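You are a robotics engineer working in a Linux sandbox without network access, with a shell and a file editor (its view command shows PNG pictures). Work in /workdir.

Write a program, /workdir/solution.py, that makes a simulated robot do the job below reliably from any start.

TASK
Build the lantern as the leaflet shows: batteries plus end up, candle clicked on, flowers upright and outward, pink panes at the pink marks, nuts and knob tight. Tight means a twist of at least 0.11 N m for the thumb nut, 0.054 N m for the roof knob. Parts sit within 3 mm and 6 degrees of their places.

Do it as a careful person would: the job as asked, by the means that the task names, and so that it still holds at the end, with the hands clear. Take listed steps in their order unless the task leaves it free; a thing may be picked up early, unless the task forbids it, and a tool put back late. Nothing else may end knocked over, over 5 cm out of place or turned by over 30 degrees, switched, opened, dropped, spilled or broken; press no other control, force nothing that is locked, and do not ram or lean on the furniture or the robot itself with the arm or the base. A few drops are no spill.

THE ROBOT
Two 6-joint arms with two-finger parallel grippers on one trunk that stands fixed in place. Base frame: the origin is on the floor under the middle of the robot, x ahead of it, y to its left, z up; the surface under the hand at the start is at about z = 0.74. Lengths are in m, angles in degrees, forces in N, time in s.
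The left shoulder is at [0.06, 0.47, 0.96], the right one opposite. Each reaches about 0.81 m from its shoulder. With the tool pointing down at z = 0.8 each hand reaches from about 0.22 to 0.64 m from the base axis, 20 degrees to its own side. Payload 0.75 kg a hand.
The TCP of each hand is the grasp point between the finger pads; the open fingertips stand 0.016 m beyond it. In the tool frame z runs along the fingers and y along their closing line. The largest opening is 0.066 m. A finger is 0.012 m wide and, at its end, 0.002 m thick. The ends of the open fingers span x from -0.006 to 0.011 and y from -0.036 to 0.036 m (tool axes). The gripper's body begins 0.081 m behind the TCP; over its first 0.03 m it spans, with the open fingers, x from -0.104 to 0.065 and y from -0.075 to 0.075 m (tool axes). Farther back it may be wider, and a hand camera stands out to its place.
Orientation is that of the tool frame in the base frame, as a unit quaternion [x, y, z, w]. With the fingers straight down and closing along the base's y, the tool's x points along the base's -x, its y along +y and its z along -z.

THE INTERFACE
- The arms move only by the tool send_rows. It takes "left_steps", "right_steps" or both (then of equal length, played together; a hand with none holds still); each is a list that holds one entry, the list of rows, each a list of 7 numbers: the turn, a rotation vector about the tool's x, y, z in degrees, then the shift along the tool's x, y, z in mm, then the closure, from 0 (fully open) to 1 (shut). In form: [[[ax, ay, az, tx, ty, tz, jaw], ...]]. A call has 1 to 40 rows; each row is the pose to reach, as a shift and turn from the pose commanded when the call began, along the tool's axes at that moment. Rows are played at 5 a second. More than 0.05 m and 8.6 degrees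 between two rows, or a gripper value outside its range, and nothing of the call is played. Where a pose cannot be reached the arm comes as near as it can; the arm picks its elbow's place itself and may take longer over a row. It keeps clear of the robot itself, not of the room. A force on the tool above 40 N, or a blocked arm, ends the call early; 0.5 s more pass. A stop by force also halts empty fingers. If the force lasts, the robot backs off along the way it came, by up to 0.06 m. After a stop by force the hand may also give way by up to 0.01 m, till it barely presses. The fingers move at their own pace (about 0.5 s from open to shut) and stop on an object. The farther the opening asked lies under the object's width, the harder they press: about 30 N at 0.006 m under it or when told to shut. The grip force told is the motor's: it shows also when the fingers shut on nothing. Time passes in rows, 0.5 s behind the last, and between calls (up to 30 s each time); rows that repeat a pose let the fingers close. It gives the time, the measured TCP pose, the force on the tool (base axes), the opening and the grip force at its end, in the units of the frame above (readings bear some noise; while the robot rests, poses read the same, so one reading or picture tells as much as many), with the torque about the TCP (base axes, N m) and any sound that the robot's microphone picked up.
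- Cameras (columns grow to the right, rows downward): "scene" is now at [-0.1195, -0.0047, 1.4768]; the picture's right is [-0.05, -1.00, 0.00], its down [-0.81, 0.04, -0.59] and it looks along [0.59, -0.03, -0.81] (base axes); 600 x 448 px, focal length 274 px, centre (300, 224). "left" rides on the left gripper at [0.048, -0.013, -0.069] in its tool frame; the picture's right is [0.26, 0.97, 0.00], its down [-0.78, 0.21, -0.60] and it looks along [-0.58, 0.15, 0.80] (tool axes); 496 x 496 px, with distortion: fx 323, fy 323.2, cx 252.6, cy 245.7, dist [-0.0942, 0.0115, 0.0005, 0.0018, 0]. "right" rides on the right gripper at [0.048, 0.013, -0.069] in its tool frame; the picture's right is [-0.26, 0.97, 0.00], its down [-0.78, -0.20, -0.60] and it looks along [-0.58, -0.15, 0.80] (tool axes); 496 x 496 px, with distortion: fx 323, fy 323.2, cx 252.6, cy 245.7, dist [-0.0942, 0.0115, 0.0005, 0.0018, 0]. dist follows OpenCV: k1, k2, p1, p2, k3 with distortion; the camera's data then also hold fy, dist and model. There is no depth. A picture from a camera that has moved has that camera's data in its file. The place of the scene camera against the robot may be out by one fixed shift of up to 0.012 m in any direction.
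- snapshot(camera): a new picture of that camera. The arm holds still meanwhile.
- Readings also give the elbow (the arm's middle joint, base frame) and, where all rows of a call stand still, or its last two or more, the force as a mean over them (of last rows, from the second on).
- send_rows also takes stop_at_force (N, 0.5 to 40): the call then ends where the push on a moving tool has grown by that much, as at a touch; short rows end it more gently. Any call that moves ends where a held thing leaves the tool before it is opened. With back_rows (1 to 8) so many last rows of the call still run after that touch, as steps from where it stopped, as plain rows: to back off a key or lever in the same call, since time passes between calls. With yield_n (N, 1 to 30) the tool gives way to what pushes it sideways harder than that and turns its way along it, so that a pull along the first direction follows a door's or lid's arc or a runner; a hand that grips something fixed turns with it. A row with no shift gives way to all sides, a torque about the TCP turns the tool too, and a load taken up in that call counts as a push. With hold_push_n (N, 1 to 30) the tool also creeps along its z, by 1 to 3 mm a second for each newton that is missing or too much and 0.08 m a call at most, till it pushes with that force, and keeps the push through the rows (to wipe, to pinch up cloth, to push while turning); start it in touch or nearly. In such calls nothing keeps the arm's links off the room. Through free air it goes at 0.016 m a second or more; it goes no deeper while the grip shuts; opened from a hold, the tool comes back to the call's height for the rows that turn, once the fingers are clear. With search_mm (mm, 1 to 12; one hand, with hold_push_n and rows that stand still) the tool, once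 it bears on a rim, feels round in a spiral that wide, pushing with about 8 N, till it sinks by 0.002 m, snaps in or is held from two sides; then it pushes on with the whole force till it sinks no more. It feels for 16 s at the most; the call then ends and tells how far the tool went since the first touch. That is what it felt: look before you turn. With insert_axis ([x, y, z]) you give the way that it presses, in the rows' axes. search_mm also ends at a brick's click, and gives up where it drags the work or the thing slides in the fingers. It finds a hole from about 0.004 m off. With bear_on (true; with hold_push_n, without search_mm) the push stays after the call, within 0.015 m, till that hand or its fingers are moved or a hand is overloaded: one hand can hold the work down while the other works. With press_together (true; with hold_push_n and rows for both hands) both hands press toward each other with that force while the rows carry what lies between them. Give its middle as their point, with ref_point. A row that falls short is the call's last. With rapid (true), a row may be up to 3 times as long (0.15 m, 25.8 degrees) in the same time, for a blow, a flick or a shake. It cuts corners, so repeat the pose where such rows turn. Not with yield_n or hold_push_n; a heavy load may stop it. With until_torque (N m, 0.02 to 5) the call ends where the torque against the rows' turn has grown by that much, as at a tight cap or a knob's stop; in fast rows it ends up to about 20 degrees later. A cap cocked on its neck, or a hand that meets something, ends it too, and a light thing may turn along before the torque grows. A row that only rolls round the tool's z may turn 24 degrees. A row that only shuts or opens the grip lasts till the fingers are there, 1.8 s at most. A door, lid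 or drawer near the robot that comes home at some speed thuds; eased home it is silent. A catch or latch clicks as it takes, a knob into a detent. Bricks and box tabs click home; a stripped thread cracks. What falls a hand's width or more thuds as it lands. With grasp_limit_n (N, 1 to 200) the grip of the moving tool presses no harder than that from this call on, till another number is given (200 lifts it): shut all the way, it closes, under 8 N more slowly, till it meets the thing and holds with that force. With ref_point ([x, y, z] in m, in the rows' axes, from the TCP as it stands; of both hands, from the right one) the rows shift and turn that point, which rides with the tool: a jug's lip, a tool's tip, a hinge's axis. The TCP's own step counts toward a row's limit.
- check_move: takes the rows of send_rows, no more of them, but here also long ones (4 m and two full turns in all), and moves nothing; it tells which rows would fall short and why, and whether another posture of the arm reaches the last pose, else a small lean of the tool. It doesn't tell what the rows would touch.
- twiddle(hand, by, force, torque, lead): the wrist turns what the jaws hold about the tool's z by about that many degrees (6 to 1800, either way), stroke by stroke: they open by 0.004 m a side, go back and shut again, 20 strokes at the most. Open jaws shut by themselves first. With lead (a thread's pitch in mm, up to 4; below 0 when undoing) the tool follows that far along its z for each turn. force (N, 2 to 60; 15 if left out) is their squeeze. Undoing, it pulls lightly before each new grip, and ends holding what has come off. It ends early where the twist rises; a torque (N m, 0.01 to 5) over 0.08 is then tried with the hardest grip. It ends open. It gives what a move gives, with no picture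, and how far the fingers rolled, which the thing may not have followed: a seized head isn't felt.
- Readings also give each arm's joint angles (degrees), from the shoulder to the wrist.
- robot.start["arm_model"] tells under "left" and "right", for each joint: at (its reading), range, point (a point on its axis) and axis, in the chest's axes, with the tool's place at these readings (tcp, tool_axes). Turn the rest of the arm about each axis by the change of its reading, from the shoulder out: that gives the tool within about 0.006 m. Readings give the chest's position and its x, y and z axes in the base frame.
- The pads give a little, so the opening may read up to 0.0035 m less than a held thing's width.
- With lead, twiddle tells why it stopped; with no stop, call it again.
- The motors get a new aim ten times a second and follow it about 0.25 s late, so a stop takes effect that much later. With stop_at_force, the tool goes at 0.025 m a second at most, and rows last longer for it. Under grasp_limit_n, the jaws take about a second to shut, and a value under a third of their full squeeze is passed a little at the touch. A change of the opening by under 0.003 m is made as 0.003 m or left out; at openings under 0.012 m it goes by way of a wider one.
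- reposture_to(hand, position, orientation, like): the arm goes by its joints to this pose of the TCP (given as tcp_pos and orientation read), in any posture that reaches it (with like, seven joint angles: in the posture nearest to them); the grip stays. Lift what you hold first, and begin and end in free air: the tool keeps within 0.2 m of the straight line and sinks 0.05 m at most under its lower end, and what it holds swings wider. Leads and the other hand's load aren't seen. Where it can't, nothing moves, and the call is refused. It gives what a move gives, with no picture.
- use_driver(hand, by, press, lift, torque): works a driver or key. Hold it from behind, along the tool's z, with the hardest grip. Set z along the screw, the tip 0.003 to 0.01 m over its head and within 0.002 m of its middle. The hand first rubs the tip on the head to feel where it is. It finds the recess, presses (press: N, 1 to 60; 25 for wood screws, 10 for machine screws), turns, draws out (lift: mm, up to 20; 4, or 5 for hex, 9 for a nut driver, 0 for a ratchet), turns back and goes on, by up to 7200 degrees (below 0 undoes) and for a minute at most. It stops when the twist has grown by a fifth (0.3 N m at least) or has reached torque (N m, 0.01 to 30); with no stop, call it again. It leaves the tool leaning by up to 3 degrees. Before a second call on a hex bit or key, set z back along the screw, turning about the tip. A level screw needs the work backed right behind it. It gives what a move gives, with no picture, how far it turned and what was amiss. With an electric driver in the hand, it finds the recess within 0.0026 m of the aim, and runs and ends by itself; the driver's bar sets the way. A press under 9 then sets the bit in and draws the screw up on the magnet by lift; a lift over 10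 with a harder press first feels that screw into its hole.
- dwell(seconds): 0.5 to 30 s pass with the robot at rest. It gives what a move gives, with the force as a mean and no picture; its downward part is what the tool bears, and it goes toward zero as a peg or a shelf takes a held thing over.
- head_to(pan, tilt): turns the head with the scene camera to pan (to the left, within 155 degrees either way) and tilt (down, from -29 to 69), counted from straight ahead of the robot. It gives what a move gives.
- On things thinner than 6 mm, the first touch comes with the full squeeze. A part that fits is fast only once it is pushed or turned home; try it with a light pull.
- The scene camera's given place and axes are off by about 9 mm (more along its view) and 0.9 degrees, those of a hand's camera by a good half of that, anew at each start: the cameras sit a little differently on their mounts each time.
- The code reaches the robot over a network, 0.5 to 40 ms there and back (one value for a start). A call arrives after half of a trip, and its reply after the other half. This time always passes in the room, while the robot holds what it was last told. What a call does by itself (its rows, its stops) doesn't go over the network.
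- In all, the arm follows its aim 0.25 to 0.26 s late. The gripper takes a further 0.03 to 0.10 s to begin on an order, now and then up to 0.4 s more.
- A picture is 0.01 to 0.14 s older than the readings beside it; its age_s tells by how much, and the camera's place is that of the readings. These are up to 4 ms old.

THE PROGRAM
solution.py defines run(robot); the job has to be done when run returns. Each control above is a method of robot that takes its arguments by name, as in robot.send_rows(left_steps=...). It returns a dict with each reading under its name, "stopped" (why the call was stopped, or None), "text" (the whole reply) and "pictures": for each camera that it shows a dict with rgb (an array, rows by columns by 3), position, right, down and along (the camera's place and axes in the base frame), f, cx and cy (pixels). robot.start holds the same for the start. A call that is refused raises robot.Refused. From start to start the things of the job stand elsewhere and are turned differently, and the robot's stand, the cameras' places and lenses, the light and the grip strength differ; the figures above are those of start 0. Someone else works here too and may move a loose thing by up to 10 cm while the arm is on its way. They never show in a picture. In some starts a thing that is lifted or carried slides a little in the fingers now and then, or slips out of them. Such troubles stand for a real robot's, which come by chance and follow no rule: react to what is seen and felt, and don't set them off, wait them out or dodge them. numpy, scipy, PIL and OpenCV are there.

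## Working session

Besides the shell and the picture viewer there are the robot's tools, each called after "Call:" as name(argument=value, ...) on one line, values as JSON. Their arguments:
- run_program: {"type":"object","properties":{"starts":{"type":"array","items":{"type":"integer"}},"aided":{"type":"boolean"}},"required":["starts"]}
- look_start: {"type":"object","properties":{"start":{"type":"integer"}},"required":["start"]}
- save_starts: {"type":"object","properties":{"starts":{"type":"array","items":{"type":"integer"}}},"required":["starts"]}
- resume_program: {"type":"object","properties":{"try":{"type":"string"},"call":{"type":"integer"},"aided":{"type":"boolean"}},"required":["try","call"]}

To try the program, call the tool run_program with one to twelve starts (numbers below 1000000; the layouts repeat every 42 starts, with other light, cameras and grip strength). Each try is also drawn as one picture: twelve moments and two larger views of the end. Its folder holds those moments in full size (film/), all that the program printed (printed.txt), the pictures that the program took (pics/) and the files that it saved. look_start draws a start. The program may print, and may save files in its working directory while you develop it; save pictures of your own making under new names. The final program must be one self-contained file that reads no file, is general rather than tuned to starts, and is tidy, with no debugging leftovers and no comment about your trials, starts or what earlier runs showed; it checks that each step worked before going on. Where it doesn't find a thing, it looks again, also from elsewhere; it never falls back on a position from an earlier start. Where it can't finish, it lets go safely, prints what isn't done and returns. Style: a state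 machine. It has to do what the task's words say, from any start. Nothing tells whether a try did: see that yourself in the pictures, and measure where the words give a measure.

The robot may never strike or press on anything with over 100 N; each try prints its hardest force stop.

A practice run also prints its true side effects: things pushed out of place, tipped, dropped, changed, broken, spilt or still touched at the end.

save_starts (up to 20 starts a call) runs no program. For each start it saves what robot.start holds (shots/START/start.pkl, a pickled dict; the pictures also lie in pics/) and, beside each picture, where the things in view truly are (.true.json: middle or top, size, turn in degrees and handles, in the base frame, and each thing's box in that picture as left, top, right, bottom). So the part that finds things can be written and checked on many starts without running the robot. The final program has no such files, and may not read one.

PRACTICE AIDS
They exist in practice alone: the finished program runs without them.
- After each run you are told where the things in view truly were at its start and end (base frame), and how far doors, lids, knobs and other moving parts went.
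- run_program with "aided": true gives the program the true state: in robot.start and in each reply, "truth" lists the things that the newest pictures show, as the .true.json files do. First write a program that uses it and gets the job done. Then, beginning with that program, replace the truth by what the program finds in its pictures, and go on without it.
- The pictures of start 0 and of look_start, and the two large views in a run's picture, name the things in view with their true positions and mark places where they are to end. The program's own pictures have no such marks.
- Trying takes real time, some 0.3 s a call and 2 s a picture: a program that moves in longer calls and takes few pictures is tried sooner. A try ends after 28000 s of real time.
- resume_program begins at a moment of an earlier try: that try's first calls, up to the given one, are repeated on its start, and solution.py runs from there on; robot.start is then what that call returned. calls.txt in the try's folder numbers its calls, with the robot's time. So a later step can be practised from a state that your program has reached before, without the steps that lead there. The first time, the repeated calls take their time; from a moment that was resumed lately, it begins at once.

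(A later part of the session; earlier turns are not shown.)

```bash
cd /workdir/src; cat s80_job.py s70_skills.py
```

```text
from s70_skills import *


# ---------------------------------------------------------------- the job, as a state machine

def leaflet_steps(cell):
    """The goals in the leaflet's order; of like parts, those farthest from the robot come first."""
    base, (holder,), (frame,), (roof,) = cell.base, cell.loose(HOLDER), cell.loose(FRAME), cell.loose(ROOF)
    sides = [pose(R=rot_z(k * np.pi / 2)) @ pose((-50, 0, DECK)) for k in range(4)]
    return ([Goal(HOLDER, base, pose((0, 0, POCKET)), 6)]
            + [Goal(BATTERY, holder, pose((0, y, 9.4)), 36.4, drop=24) for y in (-BORE, BORE)]
            + [Goal(CANDLE, holder, pose((0, 0, 9.3)), 36.5, hover=26)]
            + [Goal(POST, base, pose((x, y, POCKET)), ROD_TOP - POCKET) for x, y in RODS]
            + [Goal(PANES[k % 2], base, sides[k], 114, drop=12, hover=28) for k in (2, 1, 3, 0)]
            + [Goal(FRAME, base, pose((0, 0, POCKET + 120)), 17)]
            + [Goal(NUT, base, pose((x, y, POCKET + 126)), 11.2, drop=7, play=11) for x, y in RODS]
            + [Goal(ROOF, frame, pose((0, 0, 0.4)), 5.6)]
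            + [Goal(KNOB, roof, pose((0, 0, 46.4)), 7.6, drop=6.4, play=11)])


class Builder:
    """Each state is a method that does one step, checks it, and returns the next state; a Trouble leads to recover."""

    def __init__(self, robot):
        self.cell = Cell(robot)
        self.eyes, self.planner = Eyes(self.cell), Planner(self.cell)
        self.finder, self.skills = Finder(self.cell, self.eyes), Skills(self.cell, self.eyes, self.planner)
        self.goals = leaflet_steps(self.cell)
        self.part = self.move = self.last_seen = None
        self.pictures, self.passed_over = [], []
        self.troubles = self.regrips = 0
        self.ready = self.trusted = False

    def run(self, state):
        while state:
            note(f"[{self.cell.robot.n}]", state.__name__, self.part.kind.name if self.part else "")
            try:
                state = state()
            except Exception as trouble:
                if not isinstance(trouble, Trouble): import traceback; traceback.print_exc(file=sys.stdout)
                self.troubles += 1
                print(f"Trouble: {trouble}")
                state = None if state == self.give_up else self.recover if self.troubles < 10 else self.give_up
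        print("Not done: " + ", ".join(goal.kind.name for goal in self.goals) if self.goals else "The lantern is built.")

    @property
    def goal(self):
        return self.goals[0]

    def locate_kit(self):
        """With the arms out of the way, the scene camera shows where the kit and the leaflet are."""
        cell = self.cell
        for arm in cell.arms:
            arm.repose(cell.rest_posture(arm))
        for pan, tilt in ((0, 48), (-12, 55), (12, 42), (0, 62)):
            cell.arms[0].call("head_to", pan=pan, tilt=tilt)
            picture = cell.snapshot("scene")
            kit, found = find_kit(picture)
            if found:
                cell.lay_out(kit, find_leaflet(picture))
                return self.calibrate
        print("The kit is not to be seen.")
        return self.give_up

    def calibrate(self):
        """Each hand's camera looks at the base from several sides, which tells where that arm truly is."""
        cell, eyes, target = self.cell, self.eyes, np.array([-30, 0, 30.0])
        cell.expect_anything(True)
        for arm in cell.arms:
            cell.park(arm.partner)
            lines = []
            for elevation in (70, 50, 40, 60, 75, 45, 65):
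                picture = eyes.looks[arm.hand] < 3 and eyes.watch(arm, target, eyes.base_marks(), elevation, lines[-2:], distances=(280, 320))
                if picture:
                    note("  cal", arm.hand, {k: v and int(100 * v) for k, v in picture.shares.items()})
                    lines.append(target - picture.camera[:3, 3])
                    self.pictures += [picture.cut()] if eyes.looks[arm.hand] else []
            if eyes.looks[arm.hand] < 3:
                raise Trouble(f"the {arm.hand} camera does not make out the base")
        self.ready = True
        return self.search

    def search(self):
        """Looks for all parts whose place is unknown."""
        cell = self.cell
        self.finish()
        cell.expect_anything(True)
        self.finder.search(cell.lost(), self.last_seen, self.pictures)
        cell.expect_anything(False)
        self.pictures, self.last_seen = [], None
        return self.choose

    def choose(self):
        """Picks out the part for the next goal: the easiest to take, unless that one has given trouble."""
        if not self.goals:
            return self.finish
        parts = [part for part in self.cell.loose(self.goal.kind) if part.pose is not None]
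        if not parts:
            raise Trouble(f"found no {self.goal.kind.name}")
        self.part = min(parts, key=lambda part: 4 * self.passed_over.count(part) + self.planner.effort(part)) if parts[1:] else parts[0]
        return self.inspect

    def inspect(self):
        before = self.part.middle
        pictures = self.finder.inspect(self.part)
        if self.part.pose is None:
            self.pictures, self.last_seen = pictures, before
            raise Trouble(f"the {self.part.kind.name} is not where it was")
        self.trusted = self.trusted and length(self.part.middle - before) < 2.5
        return self.plan

    def plan(self):
        self.regrips += 1
        if self.regrips > 12:
            self.regrips = 0
            raise Trouble(f"gets no fit grip on the {self.part.kind.name}")
        name, self.move = self.planner.first_step(self.part, self.goal, self.lift())
        note("  chain", self.planner.chain[0], self.planner.chain[1][0], self.move.arm.hand if name != "hand_over" else "")
        return getattr(self, name)

    def lift(self):
        """How far the part has to rise to be free; one that is stuck in its seat has farther to go."""
        away = self.part.pose[:3, 3] - self.goal.pose[:3, 3]
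        return max(30.0, self.goal.depth + 10 - away[2]) if length(away[:2]) < 10 else 30.0

    def pick(self):
        self.trusted = not self.skills.pick(self.part, self.move, self.lift() + 2, self.trusted)
        return self.inspect if self.trusted else self.plan

    def hand_over(self):
        self.skills.hand_over(self.part, *self.move)
        return self.plan

    def set_down(self):
        self.skills.set_down(self.move)
        return self.inspect

    def place(self):
        self.goal.failed.append(self.move.tool)
        self.skills.place(self.part, self.goal, self.move)
        if self.part.kind is CANDLE and not self.skills.click(self.move.arm):
            raise Trouble("the candle does not click on")
        self.skills.release(self.move)
        return self.verify

    def verify(self):
        """Checks that the part is in its seat, or on its thread."""
        part, goal = self.part, self.goal
        threaded = part.kind in (NUT, KNOB)
        part.pose = self.finder.check_seat(part, goal, 6.0 * threaded)
        if part.pose is None:
            self.last_seen = goal.pose[:3, 3]
            raise Trouble(f"the {part.kind.name} is not in its place")
        miss = offset(part.pose, goal.pose)
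        note("  seated", show(miss), "base", show(offset(self.cell.base.pose, np.eye(4)))[[0, 1, 5]])
        if length(miss[:2]) > 2.6 or miss[2] > (8.5 if threaded else 2.8) or length(miss[3:]) > (12 if threaded else 5) * DEG:
            raise Trouble(f"the {part.kind.name} is not seated")
        part.pose, part.built = nudged(goal.pose, miss * (1, 1, threaded, 0, 0, 1)), True
        return self.screw if threaded else self.advance

    def screw(self):
        self.skills.screw(self.part, self.goal)
        return self.advance

    def advance(self):
        self.goals.pop(0)
        self.part, self.passed_over, self.troubles, self.regrips = None, [], 0, 0
        return self.choose

    def recover(self):
        """Frees the hands, and goes on from what they hold and what is known."""
        cell, part, fell_in = self.cell, self.part, False
        for arm in cell.arms:
            if arm.held and arm.empty:
                self.last_seen = apply(arm.tool @ arm.grip, part.kind.middle)
                fell_in = length((self.last_seen - self.goal.pose[:3, 3])[:2]) < 25
                arm.held = part.pose = None
            if arm.way_out:
                arm.relax()
                self.skills.withdraw(arm)
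        if not self.ready:
            return self.calibrate if len(cell.fixed) > 2 else self.locate_kit
        if cell.holder(part):
            self.skills.feel(cell.holder(part))
            return self.plan
        if part and part.built:
            part.built = False
            return self.verify
        self.passed_over.append(part)
        return self.verify if fell_in else self.search if self.last_seen is not None or not self.known() else self.choose

    def known(self):
        return any(part.pose is not None for part in self.cell.loose(self.goal.kind))

    def give_up(self):
        """Puts down what is held, and clears the hands."""
        for arm in self.cell.arms:
            if arm.held and arm.empty:
                arm.held = None
            self.skills.withdraw(arm)
            if arm.held:
                self.skills.set_down(self.planner.put_away(arm))
        return self.finish

    def finish(self):
        for arm in self.cell.arms:
            self.cell.park(arm)


def run(robot):
    builder = Builder(robot)
    builder.run(builder.locate_kit)
from s60_plan import *


# ---------------------------------------------------------------- handling parts

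def swept(arm, opening, tools):
    """The room that an arm needs along some poses of its tool, as things."""
    forearms = arm.cal.forearm(arm.cal.joints(np.array(tools)[::2]))
    return [(gripper_shape(arm.hand, opening), T) for T in tools] + [(FOREARM_SHAPE, T) for T in forearms]


class Skills:
    """Picking, passing on and putting down parts, each checked by the readings and the cameras."""

    def __init__(self, cell, eyes, planner):
        self.cell, self.eyes, self.planner = cell, eyes, planner

    def approach(self, stance, tool):
        """Brings the open hand from where it waits round the part."""
        arm, near = stance.arm, shifted(tool, 14 * stance.way)
        arm.way_out = stance.opening, 45 * stance.way
        if arm.glide(near, 6.0, free=True):
            raise Trouble("the hand was stopped on its way to a part")
        tool_aim = shifted(tool, arm.settle(near, PAD, 1.5, 3.0, 2) * 0.5)
        arm.glide(tool_aim, 3.0)
        for _ in range(3):
            miss = arm.miss(tool, PAD)
            if length(miss) < 2:
                break
            tool_aim = shifted(tool_aim, -0.7 * np.clip(miss, -4, 4))
            arm.glide(tool_aim, 3.0)
        note("  approach miss", arm.miss(tool, PAD))

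    def grasp(self, part, stance, T):
        """Shuts the hand on a part that is at T."""
        arm = stance.arm
        arm.shut()
        note("  gap", arm.gap, "of", stance.width)
        if not -5 < arm.gap - stance.width < 2 or arm.gap < 0.3:
            raise Trouble(f"missed the {part.kind.name}")
        grip, nominal = inverse(arm.tool) @ T, inverse(stance.tool) @ stance.part_pose
        pinch = apply(inverse(nominal), PAD)
        R = turn_onto(grip[:3, :3] @ nominal[1, :3], np.array([0, 1.0, 0])) @ grip[:3, :3]
        arm.held, arm.width, arm.grip = part, stance.width, pose(apply(grip, pinch) * (1, 0, 1) - R @ pinch, R)
        arm.way_out = stance.opening, 32 * UP

    def withdraw(self, arm):
        """Takes a hand out of a tight place, opened first unless it holds a part."""
        if arm.way_out:
            (opening, shift), arm.way_out = arm.way_out, None
            if not arm.held:
                arm.open_to(opening)
            arm.glide(shifted(arm.cal.tool(arm.aim), shift), 5.5, free=True, partly=True)

    def feel(self, arm, pictures=()):
        """Finds how the held part sits in the fingers, by the hand's own camera and any other pictures; returns whether it did."""
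        pictures = [self.eyes.look(arm), *[p for p in pictures if p]]
        prior = arm.tool @ arm.grip
        J = lever(prior[:3, 3] - apply(arm.tool, PAD)) @ turned(arm.tool[:3, :3])
        best = None
        for slide, swing, keep in ((2, 4, 3), (6, 12, 8)):
            if not best or min([best.share, *best.shares]) < 0.48:
                match = self.eyes.measure(arm.held, pictures, prior, J @ spread((slide, 0.6, slide), (1.5, swing, 1.5)) @ J.T, keep)
                best = match if not best or match.share > best.share + 0.04 else best
        note("  in hand", best.shares, show(np.linalg.solve(J, offset(best.pose, prior))), "wide" * (best is match and slide > 2), [{k[0]: v and int(100 * v) for k, v in p.shares.items()} for p in pictures], show(offset(self.cell.base.pose, np.eye(4)))[[0, 1, 5]])
        if best.share > 0.35:
            arm.grip = inverse(arm.tool) @ best.pose
        return best.share > 0.35

    def pick(self, part, stance, lift, trusted):
        """Takes a part and lifts it straight up; unless its place is trusted, the hand's camera must see it there first."""
        arm, cell = stance.arm, self.cell
        arm.open_to(stance.opening)
        cell.go(arm, arm.cal.joints(shifted(stance.tool, 45 * stance.way)))
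        match = self.eyes.measure(part, [self.eyes.look(arm)], part.pose, spread((1.5, 1.5, 0.5), (1, 1, 1.5)))
        note("  before grasp", match.share, match.count, show(offset(match.pose, part.pose)))
        if match.share < 0.35 and not trusted:
            return False
        moved = match.pose @ inverse(part.pose) if match.share > 0.45 else np.eye(4)
        part.pose = moved @ part.pose
        self.approach(stance, moved @ stance.tool)
        self.grasp(part, stance, moved @ stance.part_pose)
        arm.way_out = stance.opening, lift * UP
        self.withdraw(arm)
        self.feel(arm)
        return True

    def hand_over(self, part, q, stance):
        cell, taker = self.cell, stance.arm
        giver = taker.partner
        cell.park(taker)
        cell.go(giver, q)
        grip = inverse(stance.part_pose) @ stance.tool
        taker.open_to(stance.opening)
        cell.go(taker, taker.cal.joints(giver.tool @ giver.grip @ grip @ pose((0, 0, -50))))
        self.feel(giver, [self.eyes.look(taker)])
        self.approach(stance, giver.tool @ giver.grip @ grip)
        self.grasp(part, stance, giver.tool @ giver.grip)
        giver.held, giver.way_out, taker.way_out = None, (giver.width + 12, -50 * giver.tool[:3, 2]), None
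        self.withdraw(giver)
        self.feel(taker, [self.eyes.look(giver)])

    def set_down(self, stance):
        """Stands the held part on a free place."""
        arm, T = stance.arm, stance.part_pose
        self.cell.go(arm, arm.cal.joints(shifted(stance.tool, 30 * UP)))
        self.feel(arm)
        arm.way_out = stance.opening, 32 * UP
        self.align(arm, T, np.zeros(3), [6])
        arm.glide(shifted(T, -4 * UP) @ inverse(arm.grip), 2.0)
        self.release(stance).pose = T

    def present(self, goal, stance, above):
        """Brings the held part over its seat and the other camera beside it; returns that camera's picture, or None."""
        cell, arm = self.cell, stance.arm
        top = goal.drop + goal.rise
        cell.go(arm, arm.cal.joints(above(top)))
        mouth = goal.pose[:3, 3] + goal.depth * UP
        rim = apply(shifted(goal.pose, goal.depth * UP), np.vstack([goal.kind.foot, goal.kind.foot + 14 * UP]))
        way = [above(h) for h in np.linspace(top, goal.drop - 4, 4)]
        way.append(shifted(way[-1], 45 * stance.way))
        postures, reserved = arm.cal.joints(np.array(way)), swept(arm, stance.opening, way)
        side = self.eyes.watch(arm.partner, mouth - 0.2 * (mouth[2] - 60) * UP, np.vstack([rim, self.eyes.base_marks()]), 30,
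                               [(mouth - arm.cal.camera(arm.q)[:3, 3]) * (1, 1, 0)], [arm.held], reserved=reserved)
        if side and arm.reaches(postures):
            return side
        cell.park(arm.partner)
        return None

    def seek(self, arm, target, point, aside, sunk=3.0, weights=np.diag([1, 1, 0])):
        """Lowers a point of the held part into the mouth that it has reached at target(0), dragging it over the rim if need be."""
        for drag in range(3):
            arm.glide(shifted(target(aside), -(sunk + 3) * UP) @ inverse(arm.grip), 1.0 if drag else 2.0)
            miss = apply(arm.tool @ arm.grip, point) - apply(target(0 * aside), point)
            note("  entered", miss)
            if miss[2] < -sunk:
                return aside
            miss = weights @ miss
            aside = aside - unit(miss) * (length(miss) + 1.0)
        return None

    def align(self, arm, T, point, heights):
        """Comes down over the pose T by stages, centring a point of the held part; returns the correction needed."""
        aside = np.zeros(3)
        for h in heights:
            tool = shifted(T, h * UP) @ inverse(arm.grip)
            arm.glide(shifted(tool, 0.5 * aside), 3.0, free=not aside.any())
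            aside = arm.settle(tool, apply(arm.grip, point), 0.8 if h == heights[-1] else 1.3, 3.0, correction=0.5 * aside) * (1, 1, 0)
            note("  hover miss", arm.miss(tool, apply(arm.grip, point)), aside)
        return aside

    def enter(self, arm, goal, mouth):
        aside = self.align(arm, mouth, np.zeros(3), [4])
        return self.seek(arm, lambda d: shifted(mouth, d), np.zeros(3), aside, min(3.0, goal.depth / 2, goal.depth - goal.drop)) is not None

    def enter_grooves(self, arm, mouth, side):
        """A pane goes in with one corner first, is pushed to the bottom of that groove, and then gets the other corner in."""
        first, second = np.array([0, -side * 43.5, 0]), np.array([0, side * 43.5, 0])
        normal, along = mouth[:3, 0], side * mouth[:3, 1]
        weights = np.outer(normal, normal) + 0.3 * np.outer(along, along)
        leaning = shifted(mouth @ pose(first, rot_x(side * 6 * DEG)) @ pose(-first), 1.5 * along)
        aside = self.align(arm, leaning, first, [16, 4])
        aside = self.seek(arm, lambda d: shifted(leaning, d), first, aside, 3.0, weights)
        if aside is None:
            return False
        arm.glide(shifted(leaning, aside - 4 * along - 6 * UP) @ inverse(arm.grip), 1.5)
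        level = shifted(mouth @ pose(second, rot_x(side * 2 * DEG)) @ pose(-second), aside - 2 * along)

        def swung(d):
            return shifted(level @ pose(first, rot_z(-side * (d @ normal) / 87)) @ pose(-first), (d @ along) * along)

        return self.seek(arm, swung, second, np.zeros(3), 3.0, weights) is not None

    def enter_thread(self, arm, goal, mouth, cameras):
        """The knob hardly sinks as it catches its thread, but from then on the roof comes along when it is lifted a little."""
        self.enter(arm, goal, mouth)
        arm.relax()
        roof, down, start = goal.parent, arm.cal.tool(arm.aim), arm.tool[2, 3]

        def height():
            return self.eyes.measure(roof, [self.eyes.look(a) for a in cameras], roof.pose, spread((1, 1, 2.5), 1.5)).pose[2, 3]

        before = height()
        for rise in np.arange(2, 12, 1.5):
            if arm.tool[2, 3] - start < 2.2:
                arm.glide(shifted(down, rise * UP), 1.5)
        note("  lift test", arm.tool[2, 3] - start, height() - before)
        caught = height() - before > 1.0
        arm.glide(shifted(down, -3 * UP), 1.5)
        return caught

    def lower(self, arm, above, start, end):
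        """Takes the held part down its seat by stages; returns whether it came to the end without sticking."""
        miss = np.zeros(3)
        for h in np.linspace(start, end - 4, int((start - end + 4) / 18) + 2)[1:] if start > end - 4 else ():
            arm.glide(above(h), 5.0)
            miss = arm.miss(above(max(h, end)), arm.grip[:3, 3])
            note("  down", h, miss)
            if miss[2] > 6:
                return False
        return True

    def place(self, part, goal, stance):
        """Brings the held part into its seat, as deep as the fingers may go."""
        eyes, arm = self.eyes, stance.arm
        variant = inverse(shifted(goal.pose, goal.drop * UP)) @ stance.part_pose

        def above(h):
            return shifted(goal.pose @ variant, h * UP) @ inverse(arm.grip)

        side = self.present(goal, stance, above)
        for attempt in range(4):
            if not self.feel(arm, [side]) and not attempt:
                note("  UNSURE IN HAND")
            arm.way_out = stance.opening, (goal.rise + 6) * UP
            mouth = above(goal.depth) @ arm.grip
            if goal.kind is KNOB:
                entered = self.enter_thread(arm, goal, mouth, [arm.partner, arm] if side else [arm])
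            else:
                entered = self.enter_grooves(arm, mouth, (-1) ** attempt) if goal.kind in PANES else self.enter(arm, goal, mouth)
            eyes.disturb(1.0)
            if entered and goal.kind in PANES:
                arm.glide(above(goal.depth - 14), 2.0)
                self.feel(arm, [side and eyes.look(arm.partner)])
                entered = apply(arm.tool @ arm.grip, goal.kind.foot)[:, 2].max() < mouth[2, 3] - 4
            if entered and self.lower(arm, above, goal.depth - 6, goal.drop):
                break
            arm.glide(above(goal.drop + goal.rise - 2), 4.0)
            arm.way_out = None
            side = side and eyes.look(arm.partner)
        else:
            raise Trouble(f"the {part.kind.name} does not go in")
        eyes.disturb()

    def click(self, arm):
        """Presses the held part straight down, harder and harder, until it is heard to snap home."""
        arm.heard = ""
        point, q = (arm.tool @ arm.grip)[:3, 3], arm.q.copy()
        arm.aim = q
        for force in (8, 14, 20, 25, 30, 35, 40):
            arm.play([q] * 2, strain=arm.strain(point, force))
            note("  press", force, (arm.tool @ arm.grip)[:3, 3] - point, arm.force)
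            if "snap" in arm.heard:
                break
        self.eyes.disturb(3.0)
        return "snap" in arm.heard

    def release(self, stance):
        """Lets go of the held part where it is, and returns it."""
        arm, part = stance.arm, stance.arm.held
        arm.relax()
        part.pose, arm.held, arm.way_out = arm.tool @ arm.grip, None, (stance.opening, 45 * stance.way)
        self.withdraw(arm)
        return part

    def gauge(self, part, goal, arms):
        """Finds a nut or knob on its thread; returns how high it stands over its seat."""
        self.eyes.disturb(1.5)
        pictures = [self.eyes.look(arm) for arm in arms]
        prior = pose(np.r_[goal.pose[:2, 3], part.pose[2, 3]])
        match = self.eyes.measure(part, pictures, prior, spread((1.0, 1.0, 1.5), 1))
        if match.share < 0.3:
            raise Trouble(f"the {part.kind.name} is not to be seen on its thread")
        part.pose = pose(match.pose[:3, 3])
        return part.pose[2, 3] - goal.pose[2, 3]

    def swing(self, arm, postures, press=0.0):
        """Turns the hand through postures, pressing down with a force."""
        if arm.play(postures, strain=arm.strain(apply(arm.tool, PAD), press)):
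            raise Trouble("the turning hand was stopped")

    def regrip(self, stroke, centre, start, end, force):
        """Swings the open hand back from one share of the stroke to another and grips with the force."""
        arm = stroke.arm
        arm.open_to(stroke.width + 11)
        self.swing(arm, stroke.postures(centre + 0.5 * UP, start, end))
        if force:
            arm.shut(force)
            if abs(arm.gap - stroke.width) > 4:
                raise Trouble("the turning hand missed its grip")

    def run_down(self, part, goal, stroke, cameras):
        """Turns a nut or knob with a light grip until it is just over its seat; long strokes on a seated one would drag the lantern."""
        arm, heights = stroke.arm, [self.gauge(part, goal, cameras)]
        while heights[-1] > 0.6 and (len(heights) < 3 or heights[-3] - heights[-1] > 0.15):
            strokes = min(300 * DEG, (heights[-1] - 0.3) / THREAD_PITCH * 2 * np.pi) / stroke.angle
            count, home = int(strokes + 0.8) or 1, -self.cell.base.pose[:3, 3]
            start = max(0.0, 1 - strokes / count)
            for _ in range(count):
                self.regrip(stroke, part.pose[:3, 3], 1, start, 12)
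                self.swing(arm, stroke.postures(part.pose[:3, 3] + 0.5 * UP + 0.1 * home / max(1, length(home) / 8), start, 1, 1.5))
            arm.open_to(stroke.width + 11)
            heights.append(self.gauge(part, goal, cameras))
            note("  height", heights[-1], part.pose[:2, 3] - goal.pose[:2, 3], show(offset(self.cell.base.pose, np.eye(4)))[[0, 1, 5]])
        if heights[-1] > 1.5:
            raise Trouble(f"the {part.kind.name} does not run down its thread")

    def twists(self, stroke, centre, shares, press=0.0):
        """Turns on step by step; returns the twist after each, as the mean of what the last joint and the whole arm feel."""
        arm, found = stroke.arm, []
        for start, end in zip(shares, shares[1:]):
            if not found or found[-1] < 0.4:
                self.swing(arm, stroke.postures(centre, start, end)[1:], press)
                about_axis = arm.torque + np.cross(arm.tool[:3, 3] - centre, arm.force) / 1000
                found.append((arm.torque @ arm.tool[:3, 2] / arm.tool[2, 2] + about_axis[2]) / 2)
        if press:
            self.swing(arm, [arm.aim])
        return np.array(found), shares[len(found)]

    def tighten(self, part, goal, stroke, cameras):
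        """Turns with the hardest grip, in small steps, until the twist has been well over what is needed.

        The roof lies loose in the frame, so the knob is pressed down to keep the roof from turning along.
        """
        needed, press = (0.054, 13.0) if part.kind is KNOB else (0.11, 0.0)
        arm, peaks = stroke.arm, []
        shares = 0.5 + np.arange(-5, 6) * min(0.1, 4.4 * DEG / stroke.angle)
        self.regrip(stroke, part.pose[:3, 3], 1, shares[0], 0)
        idle, share = self.twists(stroke, part.pose[:3, 3], shares[::2])
        while len(peaks) < 12 and not (len(peaks) > 1 and min(peaks[-2:]) > needed + 0.03):
            self.regrip(stroke, part.pose[:3, 3], share, shares[0], 200)
            twists, share = self.twists(stroke, part.pose[:3, 3], shares, press)
            twists = np.r_[0, twists - np.median(idle)]
            peaks.append(np.minimum(twists[1:], twists[:-1]).max())
            arm.open_to(stroke.width + 11)
            height = self.gauge(part, goal, cameras)
            note("  twist", twists, "idle", idle, "height", height, show(offset(self.cell.base.pose, np.eye(4)))[[0, 1, 5]])
        if max(peaks) < needed or height > 1.5:
            raise Trouble(f"the {part.kind.name} does not get tight")

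    def screw(self, part, goal):
        """Runs a nut or knob down its thread and tightens it, while the other hand's camera watches."""
        cell = self.cell
        strokes = [stroke for arm in cell.arms for stroke in self.planner.strokes(arm, part, goal.pose[:3, 3])[:1]]
        if not strokes:
            raise Trouble(f"found no way to turn the {part.kind.name}")
        stroke = min(strokes, key=lambda stroke: stroke.cost)
        arm, centre = stroke.arm, part.pose[:3, 3]
        note("  stroke", arm.hand, stroke.first / DEG, stroke.angle / DEG, angle_between(stroke.grip[:3, 2], -UP) / DEG)
        tool = stroke.tools(centre)[-1]
        arm.open_to(stroke.width + 11)
        cell.go(arm, arm.cal.joints(shifted(tool, 14 * UP - 12 * tool[:3, 2])))
        marks = np.vstack([apply(part.pose, ring(0, 0, 6, 11, 8)), self.eyes.base_marks()])
        side = self.eyes.watch(arm.partner, centre - 30 * UP, marks, 15, seen_through=[part], reserved=swept(arm, 40, stroke.tools(centre)[::2]))
        if not side or not arm.reaches(stroke.postures(centre, 1, 0)):
            cell.park(arm.partner)
            side = None
        cameras = [arm.partner, arm] if side else [arm]
        self.gauge(part, goal, cameras)
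        arm.way_out = stroke.width + 11, 26 * UP
        arm.glide(stroke.tools(part.pose[:3, 3])[-1], 3.0, free=True)
        self.run_down(part, goal, stroke, cameras)
        self.tighten(part, goal, stroke, cameras)
        self.withdraw(arm)
```

```bash
cd /workdir/src; cat s60_plan.py s55_cell.py
```

```text
from s58_find import *


# ---------------------------------------------------------------- choosing grips

NEVER = 1e3
HOVER = 12.0


class Stance:
    """How an arm holds a part at one place: the poses, and the way in and out for the open hand."""

    def __init__(self, arm, part_pose, tool, width, opening, way, cost):
        self.arm, self.part_pose, self.tool, self.width = arm, part_pose, tool, width
        self.opening, self.way, self.cost = opening, way, cost


class Stroke:
    """A grip on a round part and the angles about the upright between which the arm can swing it, clockwise."""

    def __init__(self, arm, grip, width, first, angle, cost):
        self.arm, self.grip, self.width, self.first, self.angle, self.cost = arm, grip, width, first, angle, cost

    def tools(self, centre, start=0.0, end=1.0, sink=0.0):
        """The tool's poses, about 7.5 degrees apart, along a share of the stroke."""
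        share = np.linspace(0, 1, int(abs(end - start) * self.angle / (7.4 * DEG)) + 2)
        angles = self.first - (start + (end - start) * share) * self.angle
        return pose(centre - sink * share[:, None] * UP, rot_z(angles)) @ self.grip

    def postures(self, *way):
        return self.arm.cal.joints(self.tools(*way))


def reach_cost(q):
    room = joint_room(q)
    return np.where(room > 0, 5 * np.exp(-np.maximum(room, 0) / (3 * DEG)) + np.exp(-np.maximum(room, 0) / (12 * DEG)), NEVER)


def gap_cost(gap, least):
    return np.where(gap > least, 3 * np.exp(-np.maximum(gap - least, 0) / 4), NEVER)


class Planner:
    """Finds a chain of grips that brings a part to its place, by hand-overs or set-downs if need be."""

    def __init__(self, cell):
        self.cell = cell

    def stances(self, arm, part, places, tools, widths, rise, play, askew=False):
        """For each grip the best stance with the part at one of the places, or None.

        The hand must be able to rise by rise with the part, and to come and go opened by play; its tips may brush the ground.
        If the places are askew, the part lies as it was seen until the fingers turn it.
        """
        things = [(thing[0], shifted(thing[1], -2 * UP)) if thing is self.cell.ground else thing for thing in self.cell.things([part])]
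        around, itself = things + [(part.shape, part.pose)] * askew, [(part.shape, np.eye(4))]
        best = [None] * len(tools)
        for width in np.unique(widths):
            g, v = combinations(np.flatnonzero(widths == width), range(len(places)))
            T = places[v] @ tools[g]
            heights = np.linspace(0, rise, int(rise / 30) + 2)
            cost = np.max([reach_cost(arm.cal.joints(shifted(T, h * UP))) for h in (0, rise)], 0)
            g, v, T, cost = (a[cost < NEVER] for a in (g, v, T, cost))
            opening = min(WIDEST, width + play)
            hand, gap = gripper_shape(arm.hand, opening), np.full(len(T), 14.0)
            gap = np.minimum(gap, clearance(FOREARM_SHAPE, arm.cal.forearm(arm.cal.joints(T)), things, 22.0) - 8) if len(T) else gap
            for shape, h in [(hand, 0)] + [(gripper_shape(arm.hand, width), h) for h in heights[1:]]:
                k = np.flatnonzero(gap > 0)
                if len(k):
                    gap[k] = np.minimum(gap[k], clearance(shape, shifted(T[k], h * UP), things if h else around, 14.0) + (h > 0))
            g, v, T, cost, gap = (a[gap > 0] for a in (g, v, T, cost, gap))
            if not len(T):
                continue
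            upward = unit(UP - T[:, 2, 1:2] * T[:, :3, 1])
            for way in (-T[:, :3, 2], unit(upward - T[:, :3, 2]), upward):
                free = gap
                for d in (12, 25, 45):
                    free = np.minimum(free, clearance(hand, shifted(T, d * way), around, 14.0) + 0.05 * d)
                free = np.where(clearance(hand, inverse(places[v]) @ shifted(T, 45 * way), itself, 8.0) < 2, -1, free)
                total = np.maximum(cost, reach_cost(arm.cal.joints(shifted(T, 45 * way)))) + gap_cost(free, 0.5) + 1.5 * askew
                for k in np.flatnonzero(total < NEVER):
                    if best[g[k]] is None or total[k] < best[g[k]].cost - 0.05:
                        best[g[k]] = Stance(arm, places[v[k]], T[k], width, opening, way[k], total[k])
        return best

    def ranked(self, part, places, rise, play, askew=False):
        """(arm, number of the grip, stance) for all grips that serve at one of the places, best first."""
        kind, found = part.kind, []
        for arm in self.cell.arms:
            for g, stance in enumerate(self.stances(arm, part, places, kind.tools, kind.widths, rise, play, askew)):
                if stance:
                    stance.cost += kind.costs[g] / 2
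                    found.append((arm, g, stance))
        return sorted(found, key=lambda entry: entry[2].cost)

    def takes(self, part, lift=30.0):
        """The ranked grips on a part where it lies; failing easy ones, also those that turn or tip a light part into line."""
        kind = part.kind
        found = self.ranked(part, kind.variants(part.pose), lift, 14)
        if kind in (BATTERY, HOLDER, NUT, KNOB) and not (found and found[0][2].cost < 4):
            if kind is HOLDER or abs(part.pose[2, 2]) < 0.5:
                places = [kind.variants(pose(part.middle, rot_z(a * DEG)) @ pose(-part.middle) @ part.pose) for a in (-24, -12, 12, 24)]
            else:
                pinch = np.median(apply(kind.tools, PAD)[:, 0], axis=0) if kind is not BATTERY else np.array([0, 0, 25 + 17 * part.pose[2, 2]])
                places = [kind.variants(part.pose) @ pose(pinch, rot_x(a * DEG)) @ pose(-pinch) for a in (-12, 12)]
            found += self.ranked(part, np.vstack(places), lift, 20, True)
        return sorted(found, key=lambda entry: entry[2].cost)

    def effort(self, part):
        """The cost of the easiest grip on a part where it lies."""
        return min([stance.cost for _, _, stance in self.takes(part)[:1]] + [30])

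    def meeting(self, part, giver, held, width, taker, g):
        """Where and how the taker can get grip g on a part that the giver holds by the tool pose held."""
        kind = part.kind
        wanted = kind.variants(np.eye(4)) @ kind.tools[g]
        opening = min(WIDEST, kind.widths[g] + 16)
        mine, theirs = gripper_shape(giver.hand, min(WIDEST, width + 12)), gripper_shape(taker.hand, opening)
        giving = [(gripper_shape(giver.hand, width), held), (mine, held), (mine, held @ pose((0, 0, -15)))]
        gap = np.min([clearance(gripper_shape(taker.hand, kind.widths[g]), wanted, giving, 12.0)]
                     + [clearance(theirs, wanted @ pose((0, 0, -d)), giving[:1], 12.0) for d in (0, 10, 25)], 0)
        best = None, NEVER
        for k in np.argsort(-gap, kind="stable")[:6]:
            if gap[k] < 3:
                break
            heading, pitch, roll, x, y = combinations(np.arange(-100, 101, 20) * DEG, np.arange(10, 111, 20) * DEG,
                                                      np.arange(0, 360, 30) * DEG, (400, 470), (-120, 0, 120))
            toward = -1 if giver.hand == "left" else 1
            T = inverse(self.cell.kit) @ pose(np.c_[x, y, 1060 + 0 * x], aimed(toward * 70 * DEG + heading, pitch, roll))
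            place = T @ inverse(held)
            q_giver, q_taker = giver.cal.joints(T), taker.cal.joints(place @ wanted[k])
            cost = (gap_cost(gap[k], 3) + reach_cost(q_giver) + reach_cost(q_taker) + 0.5 * (1 - place[:, 2, 2])
                    + reach_cost(taker.cal.joints(place @ wanted[k] @ pose((0, 0, -50))))
                    + reach_cost(giver.cal.joints(T @ pose((0, 0, -50)))))
            for n in np.argsort(cost)[:8]:
                if cost[n] < best[1] and self.cell.elbow_room(giver, q_giver[n], q_taker[n])[0] > 15:
                    things = self.cell.things([part])
                    if min(clearance(shape, at, things)[0] for shape, at in
                           ((mine, T[n]), (theirs, place[n] @ wanted[k]), (part.shape, place[n]))) > 22:
                        tool = place[n] @ wanted[k]
                        best = (q_giver[n], Stance(taker, place[n], tool, kind.widths[g], opening, -tool[:3, 2], cost[n])), cost[n]
        return best

    def free_spots(self, part):
        """Poses in which the part can stand on the mat with the most room around it."""
        x, y = combinations(np.arange(MAT[0] + 30, MAT[1] - 20, 15), np.arange(MAT[2] + 40, MAT[3] - 30, 15))
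        spots = pose(np.c_[x, y, 0 * x])
        things = [thing for thing in self.cell.things([part]) if thing is not self.cell.ground]
        merit = clearance(part.shape, spots, things, 45.0) - 0.04 * np.abs(y + self.cell.kit[1, 3])
        chosen = []
        while len(chosen) < 5 and merit.max() > -5:
            chosen.append(spots[merit.argmax()])
            merit[length(spots[:, :3, 3] - chosen[-1][:3, 3]) < 60] = -9
        return chosen

    def put_away(self, arm):
        """A stance that rests the held part in its stand or on a free place, upright if the grip allows."""
        part = arm.held
        things = [(p.shape, p.pose) for p in self.cell.parts if p is not part and p.pose is not None]
        stands = [p.pose for p in racked_parts() if p.kind is part.kind and clearance(part.shape, p.pose, things)[0] > 5]
        lying = [spot @ pose((0, 0, -(part.shape.skin @ R[2]).min()), rot_z(yaw) @ R) for R in part.kind.rests
                 for spot in self.free_spots(part)[:3] for yaw in np.arange(8) * np.pi / 4]
        for T in stands + lying:
            stance = self.stances(arm, part, part.kind.variants(T), inverse(arm.grip)[None], np.array([arm.width]), 30, 10)[0]
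            if stance:
                return stance
        raise Trouble(f"found no place to put the {part.kind.name} down")

    def strokes(self, arm, part, centre):
        """For each grip from above, the widest turn that the arm can give a round part at centre; best first."""
        kind, n, step, found = part.kind, 48, 7.5 * DEG, []
        things = self.cell.things([part])
        for tool, width in zip(kind.tools, kind.widths):
            pitch = angle_between(tool[:3, 2], -UP)
            T = pose(centre, rot_z(np.arange(n) * step)) @ tool
            q = arm.cal.joints(T)
            room = np.minimum(joint_room(q), joint_room(arm.cal.joints(shifted(T, 14 * UP))))
            k = np.flatnonzero(room > 3 * DEG)
            if pitch > 65 * DEG or not len(k):
                continue
            free = np.zeros(n, bool)
            free[k] = np.minimum(clearance(gripper_shape(arm.hand, width + 11), T[k], things, 5.0) + 8,
                                 clearance(FOREARM_SHAPE, arm.cal.forearm(q[k]), things, 12.0)) > 9
            joined = free & np.roll(free, -1) & (np.abs(q - np.roll(q, -1, 0)).max(1) < 20 * DEG)
            runs = [next((m for m in range(20) if not joined[(first + m) % n]), 20) for first in range(n)]
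            first = max(range(n), key=lambda i: (runs[i], room[np.arange(i, i + runs[i] + 1) % n].min()))
            if runs[first] > 4:
                found.append(Stroke(arm, tool, width, (first + runs[first]) * step, runs[first] * step, 20 / runs[first] + 0.5 * pitch))
        return sorted(found, key=lambda stroke: stroke.cost)

    def first_step(self, part, goal, lift):
        """The next move of the cheapest chain for a part: (name of the state, what it needs)."""
        kind = part.kind
        ends = self.ranked(part, goal.places, goal.rise, goal.play)
        for _, _, stance in ends:
            stance.cost += goal.doubt(stance)
        ends.sort(key=lambda end: end[2].cost)
        holder = self.cell.holder(part)
        if holder:
            held = inverse(holder.grip)
            direct = self.stances(holder, part, goal.places, held[None], np.array([holder.width]), goal.rise, goal.play)[0]
            if direct:
                direct.cost += goal.doubt(direct)
            begins = [(holder, held, holder.width, 0.0, direct, None)]
        else:
            direct = {(arm, g): stance for arm, g, stance in ends}
            begins = [(arm, kind.tools[g], kind.widths[g], stance.cost, direct.get((arm, g)), stance)
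                      for arm, g, stance in self.takes(part, lift)]
        best = min([(cost + end.cost, ("place", end), pick) for _, _, _, cost, end, pick in begins if end],
                   key=lambda chain: chain[0], default=(NEVER, None, None))
        for extra, step in ((4, self.by_hand_over), (5, self.by_set_down), (9, self.by_two_hand_overs)):
            if best[0] > extra + (4 if holder else 1) and begins and ends:
                chains = [(cost + extra, *rest) for cost, *rest in step(part, begins, ends, best[0] - extra)]
                best = min([best] + chains, key=lambda chain: chain[0])
        if best[1] is None:
            raise Trouble(f"found no way to bring the {kind.name} to its place")
        self.chain = best
        return best[1] if holder else ("pick", best[2])

    def by_hand_over(self, part, begins, ends, bound):
        pairs = [(begin[3] + end[2].cost, begin, end) for begin in begins for end in ends if begin[0] is not end[0]]
        pairs.sort(key=lambda pair: pair[0] - 0.02 * min(60, length(apply(pair[1][1], PAD) - apply(part.kind.tools[pair[2][1]], PAD)))
                   - angle_between(pair[1][1][:3, 2], part.kind.tools[pair[2][1]][:3, 2]) / 2)
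        found = 0
        for cost, (giver, held, width, _, _, pick), (taker, g, _) in pairs[:300]:
            if cost < bound and found < 6:
                meeting, more = self.meeting(part, giver, held, width, taker, g)
                if meeting:
                    found += 1
                    yield cost + more, ("hand_over", meeting), pick

    def by_two_hand_overs(self, part, begins, ends, bound):
        kind = part.kind
        for giver, held, width, cost, _, pick in begins[:3]:
            taker = giver.partner
            for g in np.argsort(kind.tools[:, :3, 2] @ held[:3, 2] - 0.01 * length(kind.tools[:, :3, 3] - held[:3, 3]))[:40:4]:
                meeting, more = self.meeting(part, giver, held, width, taker, g)
                if meeting:
                    onward = self.by_hand_over(part, [(taker, kind.tools[g], kind.widths[g], cost + more, None, None)], ends, bound)
                    for total, _, _ in itertools.islice(onward, 1):
                        yield total, ("hand_over", meeting), pick
                        return

    def by_set_down(self, part, begins, ends, bound):
        kind = part.kind
        if kind in (POST, BATTERY, FRAME, *PANES):
            return
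        for spot in self.free_spots(part):
            places, onward, there = kind.variants(spot), NEVER, []
            for arm in self.cell.arms:
                grips = [(g, end) for owner, g, end in ends if owner is arm][:12]
                mine = [begin for begin in begins if begin[0] is arm][:12]
                if grips:
                    index = [g for g, _ in grips]
                    again = self.stances(arm, part, places, kind.tools[index], kind.widths[index], 30, 14)
                    onward = min([onward] + [stance.cost + end.cost for stance, (_, end) in zip(again, grips) if stance])
                if mine:
                    there += zip(mine, self.stances(arm, part, places, *(np.array([begin[n] for begin in mine]) for n in (1, 2)), 30, 10))
            for begin, stance in there:
                if stance and onward < bound:
                    yield begin[3] + stance.cost + onward, ("set_down", stance), begin[5]


class Goal:
    """Where a part belongs, against a part built in before it.

    It meets the mouth of its seat depth above that pose, and is let go drop above it with the fingers opened by play.
    """

    def __init__(self, kind, parent, relative, depth, drop=0.0, play=8.0, hover=HOVER):
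        self.kind, self.parent, self.relative = kind, parent, relative
        self.depth, self.drop, self.play, self.rise = depth, drop, play, depth - drop + hover
        self.failed = []

    def doubt(self, stance):
        """The extra cost of a stance that is much like those in which the part would not go in."""
        return sum(4 * np.exp(-(length(offset(stance.tool, tool)[3:]) / (15 * DEG)) ** 2) for tool in self.failed)

    @property
    def pose(self):
        T = self.parent.pose @ self.relative
        return pose(T[:3, 3], turn_onto(T[:3, 2], UP) @ T[:3, :3])

    @property
    def places(self):
        return self.kind.variants(shifted(self.pose, self.drop * UP))
from s50_arm import *


# ---------------------------------------------------------------- the work cell: room to move, and looking

class Cell:
    """Both arms and all that is known to be around them."""

    def __init__(self, robot):
        self.robot, self.kit = robot, np.eye(4)
        self.arms = [Arm(robot, hand) for hand in HANDS]
        self.arms[0].partner, self.arms[1].partner = self.arms[::-1]
        self.racks, self.ground = (racks_shape(), np.eye(4)), (ground_shape(), np.eye(4))
        self.fixed, self.unknown = [self.racks, self.ground], []
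        self.base = Part(BASE, np.eye(4))
        self.parts = [self.base] + racked_parts()
        self.parts += [Part(kind, None) for kind in (HOLDER, BATTERY, BATTERY, CANDLE, NUT, NUT, NUT, NUT, ROOF, KNOB)]
        self.random = np.random.default_rng(0)

    def lay_out(self, kit, leaflet):
        """Takes the kit's pose in the robot's frame, which also places the robot's own stand."""
        self.kit = kit
        for arm in self.arms:
            arm.cal = Calibration(arm.hand, kit)
        surroundings = Shape()
        surroundings.solid(apply(inverse(kit), cuboid((-200, 175), (-700, 700), (700, 845))), 40)
        surroundings.solid(cuboid((-900, 500), (WALL - 300, WALL), (-200, 900)), 1e4)
        self.fixed += [(surroundings, np.eye(4))] + leaflet

    def expect_anything(self, anything):
        """While parts are being looked for, the hands keep over all that could stand on the table."""
        shape = Shape()
        shape.solid(cuboid((-300, 220), (-540, 500), (TABLE, 90)), 1e3)
        self.unknown = [(shape, np.eye(4))] * anything

    def loose(self, *kinds):
        return [part for part in self.parts if part.kind in kinds and not part.built]

    def lost(self):
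        return [part for part in self.parts if part.pose is None]

    def snapshot(self, camera):
        return Picture(self.robot.snapshot(camera=camera)["pictures"][camera])

    def holder(self, part):
        return next((arm for arm in self.arms if arm.held is part), None)

    def things(self, without=()):
        """All that stands still."""
        held = [arm.held for arm in self.arms]
        return self.fixed + [(p.shape, p.pose) for p in self.parts if p.pose is not None and p not in held and p not in without]

    def burden(self, arm, without=()):
        """A forearm, its gripper and what that holds, as things."""
        load = [(arm.held.shape, arm.tool @ arm.grip)] if arm.held and arm.held not in without else []
        return [(FOREARM_SHAPE, arm.cal.forearm(arm.q)), (arm.shape, arm.tool)] + load

    def room(self, arm, q, enough=25.0, reserved=()):
        """The clearance of the arm, with what it holds, in each of the postures."""
        other = arm.partner
        things, T = self.things() + self.burden(other) + self.unknown + list(reserved), arm.cal.tool(q)
        gap = np.minimum(clearance(arm.shape, T, things, enough), clearance(FOREARM_SHAPE, arm.cal.forearm(q), things, enough))
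        if arm.held:
            gap = np.minimum(gap, clearance(arm.held.shape, T @ arm.grip, things, enough))
        return np.minimum.reduce([gap, self.elbow_room(arm, q, other.q), arm.cal.forearm(q)[..., 1, 3] - WALL - 100])

    def apart(self, arm, q):
        """The clearance between the arm in each of the postures and the other arm."""
        things = self.burden(arm.partner)
        return np.minimum.reduce([clearance(arm.shape, arm.cal.tool(q), things, 60.0), self.elbow_room(arm, q, arm.partner.q) + 15,
                                  clearance(FOREARM_SHAPE, arm.cal.forearm(q), things, 60.0)])

    def elbow_room(self, arm, q, other_q):
        """The clearance between the two arms' links."""
        blend = np.array([[np.interp(t, range(4), row) for row in np.eye(4)] for t in np.r_[0.5, 0.75, np.linspace(1, 3, 9)]])
        mine, theirs = (blend @ a.cal.skeleton(np.atleast_2d(joints)) for a, joints in ((arm, q), (arm.partner, other_q)))
        return length(mine[:, :, None] - theirs[:, None]).min((1, 2)) - 85

    def escapes(self, arm, q, margin):
        """Ways out from a posture, as (corners, room at the end): none, and straight ones that get no tighter."""
        T, here = arm.cal.tool(q), self.room(arm, q[None], margin)[0]
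        ways, back = [([], here)], -T[:3, 2]
        for direction in (UP, back, unit(UP + back), unit(back * (1, 1, 0.1))):
            line = arm.cal.joints(shifted(T, np.arange(10, 171, 10)[:, None] * direction))
            line = line[np.cumprod(joint_room(line) > -4 * DEG) > 0]
            room = self.room(arm, line, margin) if len(line) else np.zeros(0)
            room = room[np.cumprod(room > max(here - 1.5, min(here, 0.5))) > 0]
            free = [k for k in range(3, len(room)) if room[k] >= margin] or list(range(len(room)))[-1:]
            ways += [(list(line[k % 3:k + 1:3]), room[k]) for k in free[:7:6]]
        return ways

    def route(self, arm, goal, margin=20.0):
        """The corners of a joint path to the goal that keeps clear of everything, or None."""
        start = arm.aim
        outs, ins = self.escapes(arm, start, margin), self.escapes(arm, goal, margin)
        if ins[0][1] < 0.5:
            return None

        def clear(out, vias, way_in):
            path = subdivide([([start] + out[0])[-1], *vias, ([goal] + way_in[0])[-1]], 10.0)
            T = arm.cal.tool(path)
            need = np.minimum(np.minimum(out[1] - 1 + 0.2 * travel(T, T[0]), way_in[1] - 1 + 0.2 * travel(T, T[-1])), margin)
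            return all((self.room(arm, path[k::3], margin) >= need[k::3]).all() for k in range(min(3, len(path))))

        def corners(out, vias, way_in):
            return out[0] + vias + way_in[0][::-1] + [goal]

        def effort(option):
            steps = np.diff([start, *corners(*option)], axis=0) * (2, 2, 1.5, 0.6, 0.6, 0.4)
            return np.abs(steps).max(1).sum() - 0.03 * (option[0][1] + option[2][1])

        options = []
        for out, way_in, lift in itertools.product(outs, ins, (0, 12, 30)):
            ends = ([start] + out[0])[-1], ([goal] + way_in[0])[-1]
            options.append((out, [q - (0, lift * DEG, 0, 0, 0, 0) for q in ends if lift], way_in))
        options.sort(key=effort)
        for _ in range(80):
            via = (start + goal) / 2 + self.random.normal((0, -20, 0, 0, 0, 0), (15, 15, 20, 30, 25, 40)) * DEG
            out, way_in = (ways[self.random.integers(len(ways))] for ways in (outs, ins))
            options.append((out, [np.clip(via, JOINT_LOW, JOINT_HIGH)], way_in))
        free = itertools.islice((corners(*option) for option in options if clear(*option)), 4)
        return next((way for way in free if arm.reaches(subdivide([start, *way], 25.0))), None)

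    def try_going(self, arm, goal, margin=20.0):
        """Moves an arm to a posture round all that is in the way, if there is such a way; it goes slowly where room is scarce."""
        if arm.astray and self.room(arm, arm.q[None])[0] > 15:
            arm.repose(arm.q)
        corners = self.route(arm, goal, margin)
        if not corners:
            return False
        path = subdivide([arm.aim, *corners], 4.0)
        room = minimum_filter1d(np.repeat(self.room(arm, path[::3]), 3)[:len(path)], 9)
        stopped = arm.sweep(path, np.clip(2 * room - 2, 6, 28.0 if arm.held else 40.0))
        if stopped:
            raise Trouble(f"the {arm.hand} arm was stopped: {stopped}")
        return True

    def go(self, arm, goal):
        """Moves an arm to a posture; the other one makes way if it must and can."""
        other = arm.partner
        if not other.held and not self.parked(other):
            if self.apart(arm, goal)[0] > 40 and self.try_going(arm, goal):
                return
            self.park(other)
        if not self.try_going(arm, goal) and not self.try_going(arm, goal, 9.0):
            raise Trouble(f"no free way for the {arm.hand} arm")

    def rest_posture(self, arm):
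        return np.array([-8 if arm.hand == "left" else 8, -28, 105, 0, 75, 0]) * DEG

    def parked(self, arm):
        return np.abs(arm.aim - self.rest_posture(arm)).max() < 3 * DEG

    def park(self, arm):
        if not self.parked(arm) and not any(self.try_going(arm, self.rest_posture(arm), margin) for margin in (20.0, 6.0)):
            raise Trouble(f"the {arm.hand} arm cannot withdraw")
```

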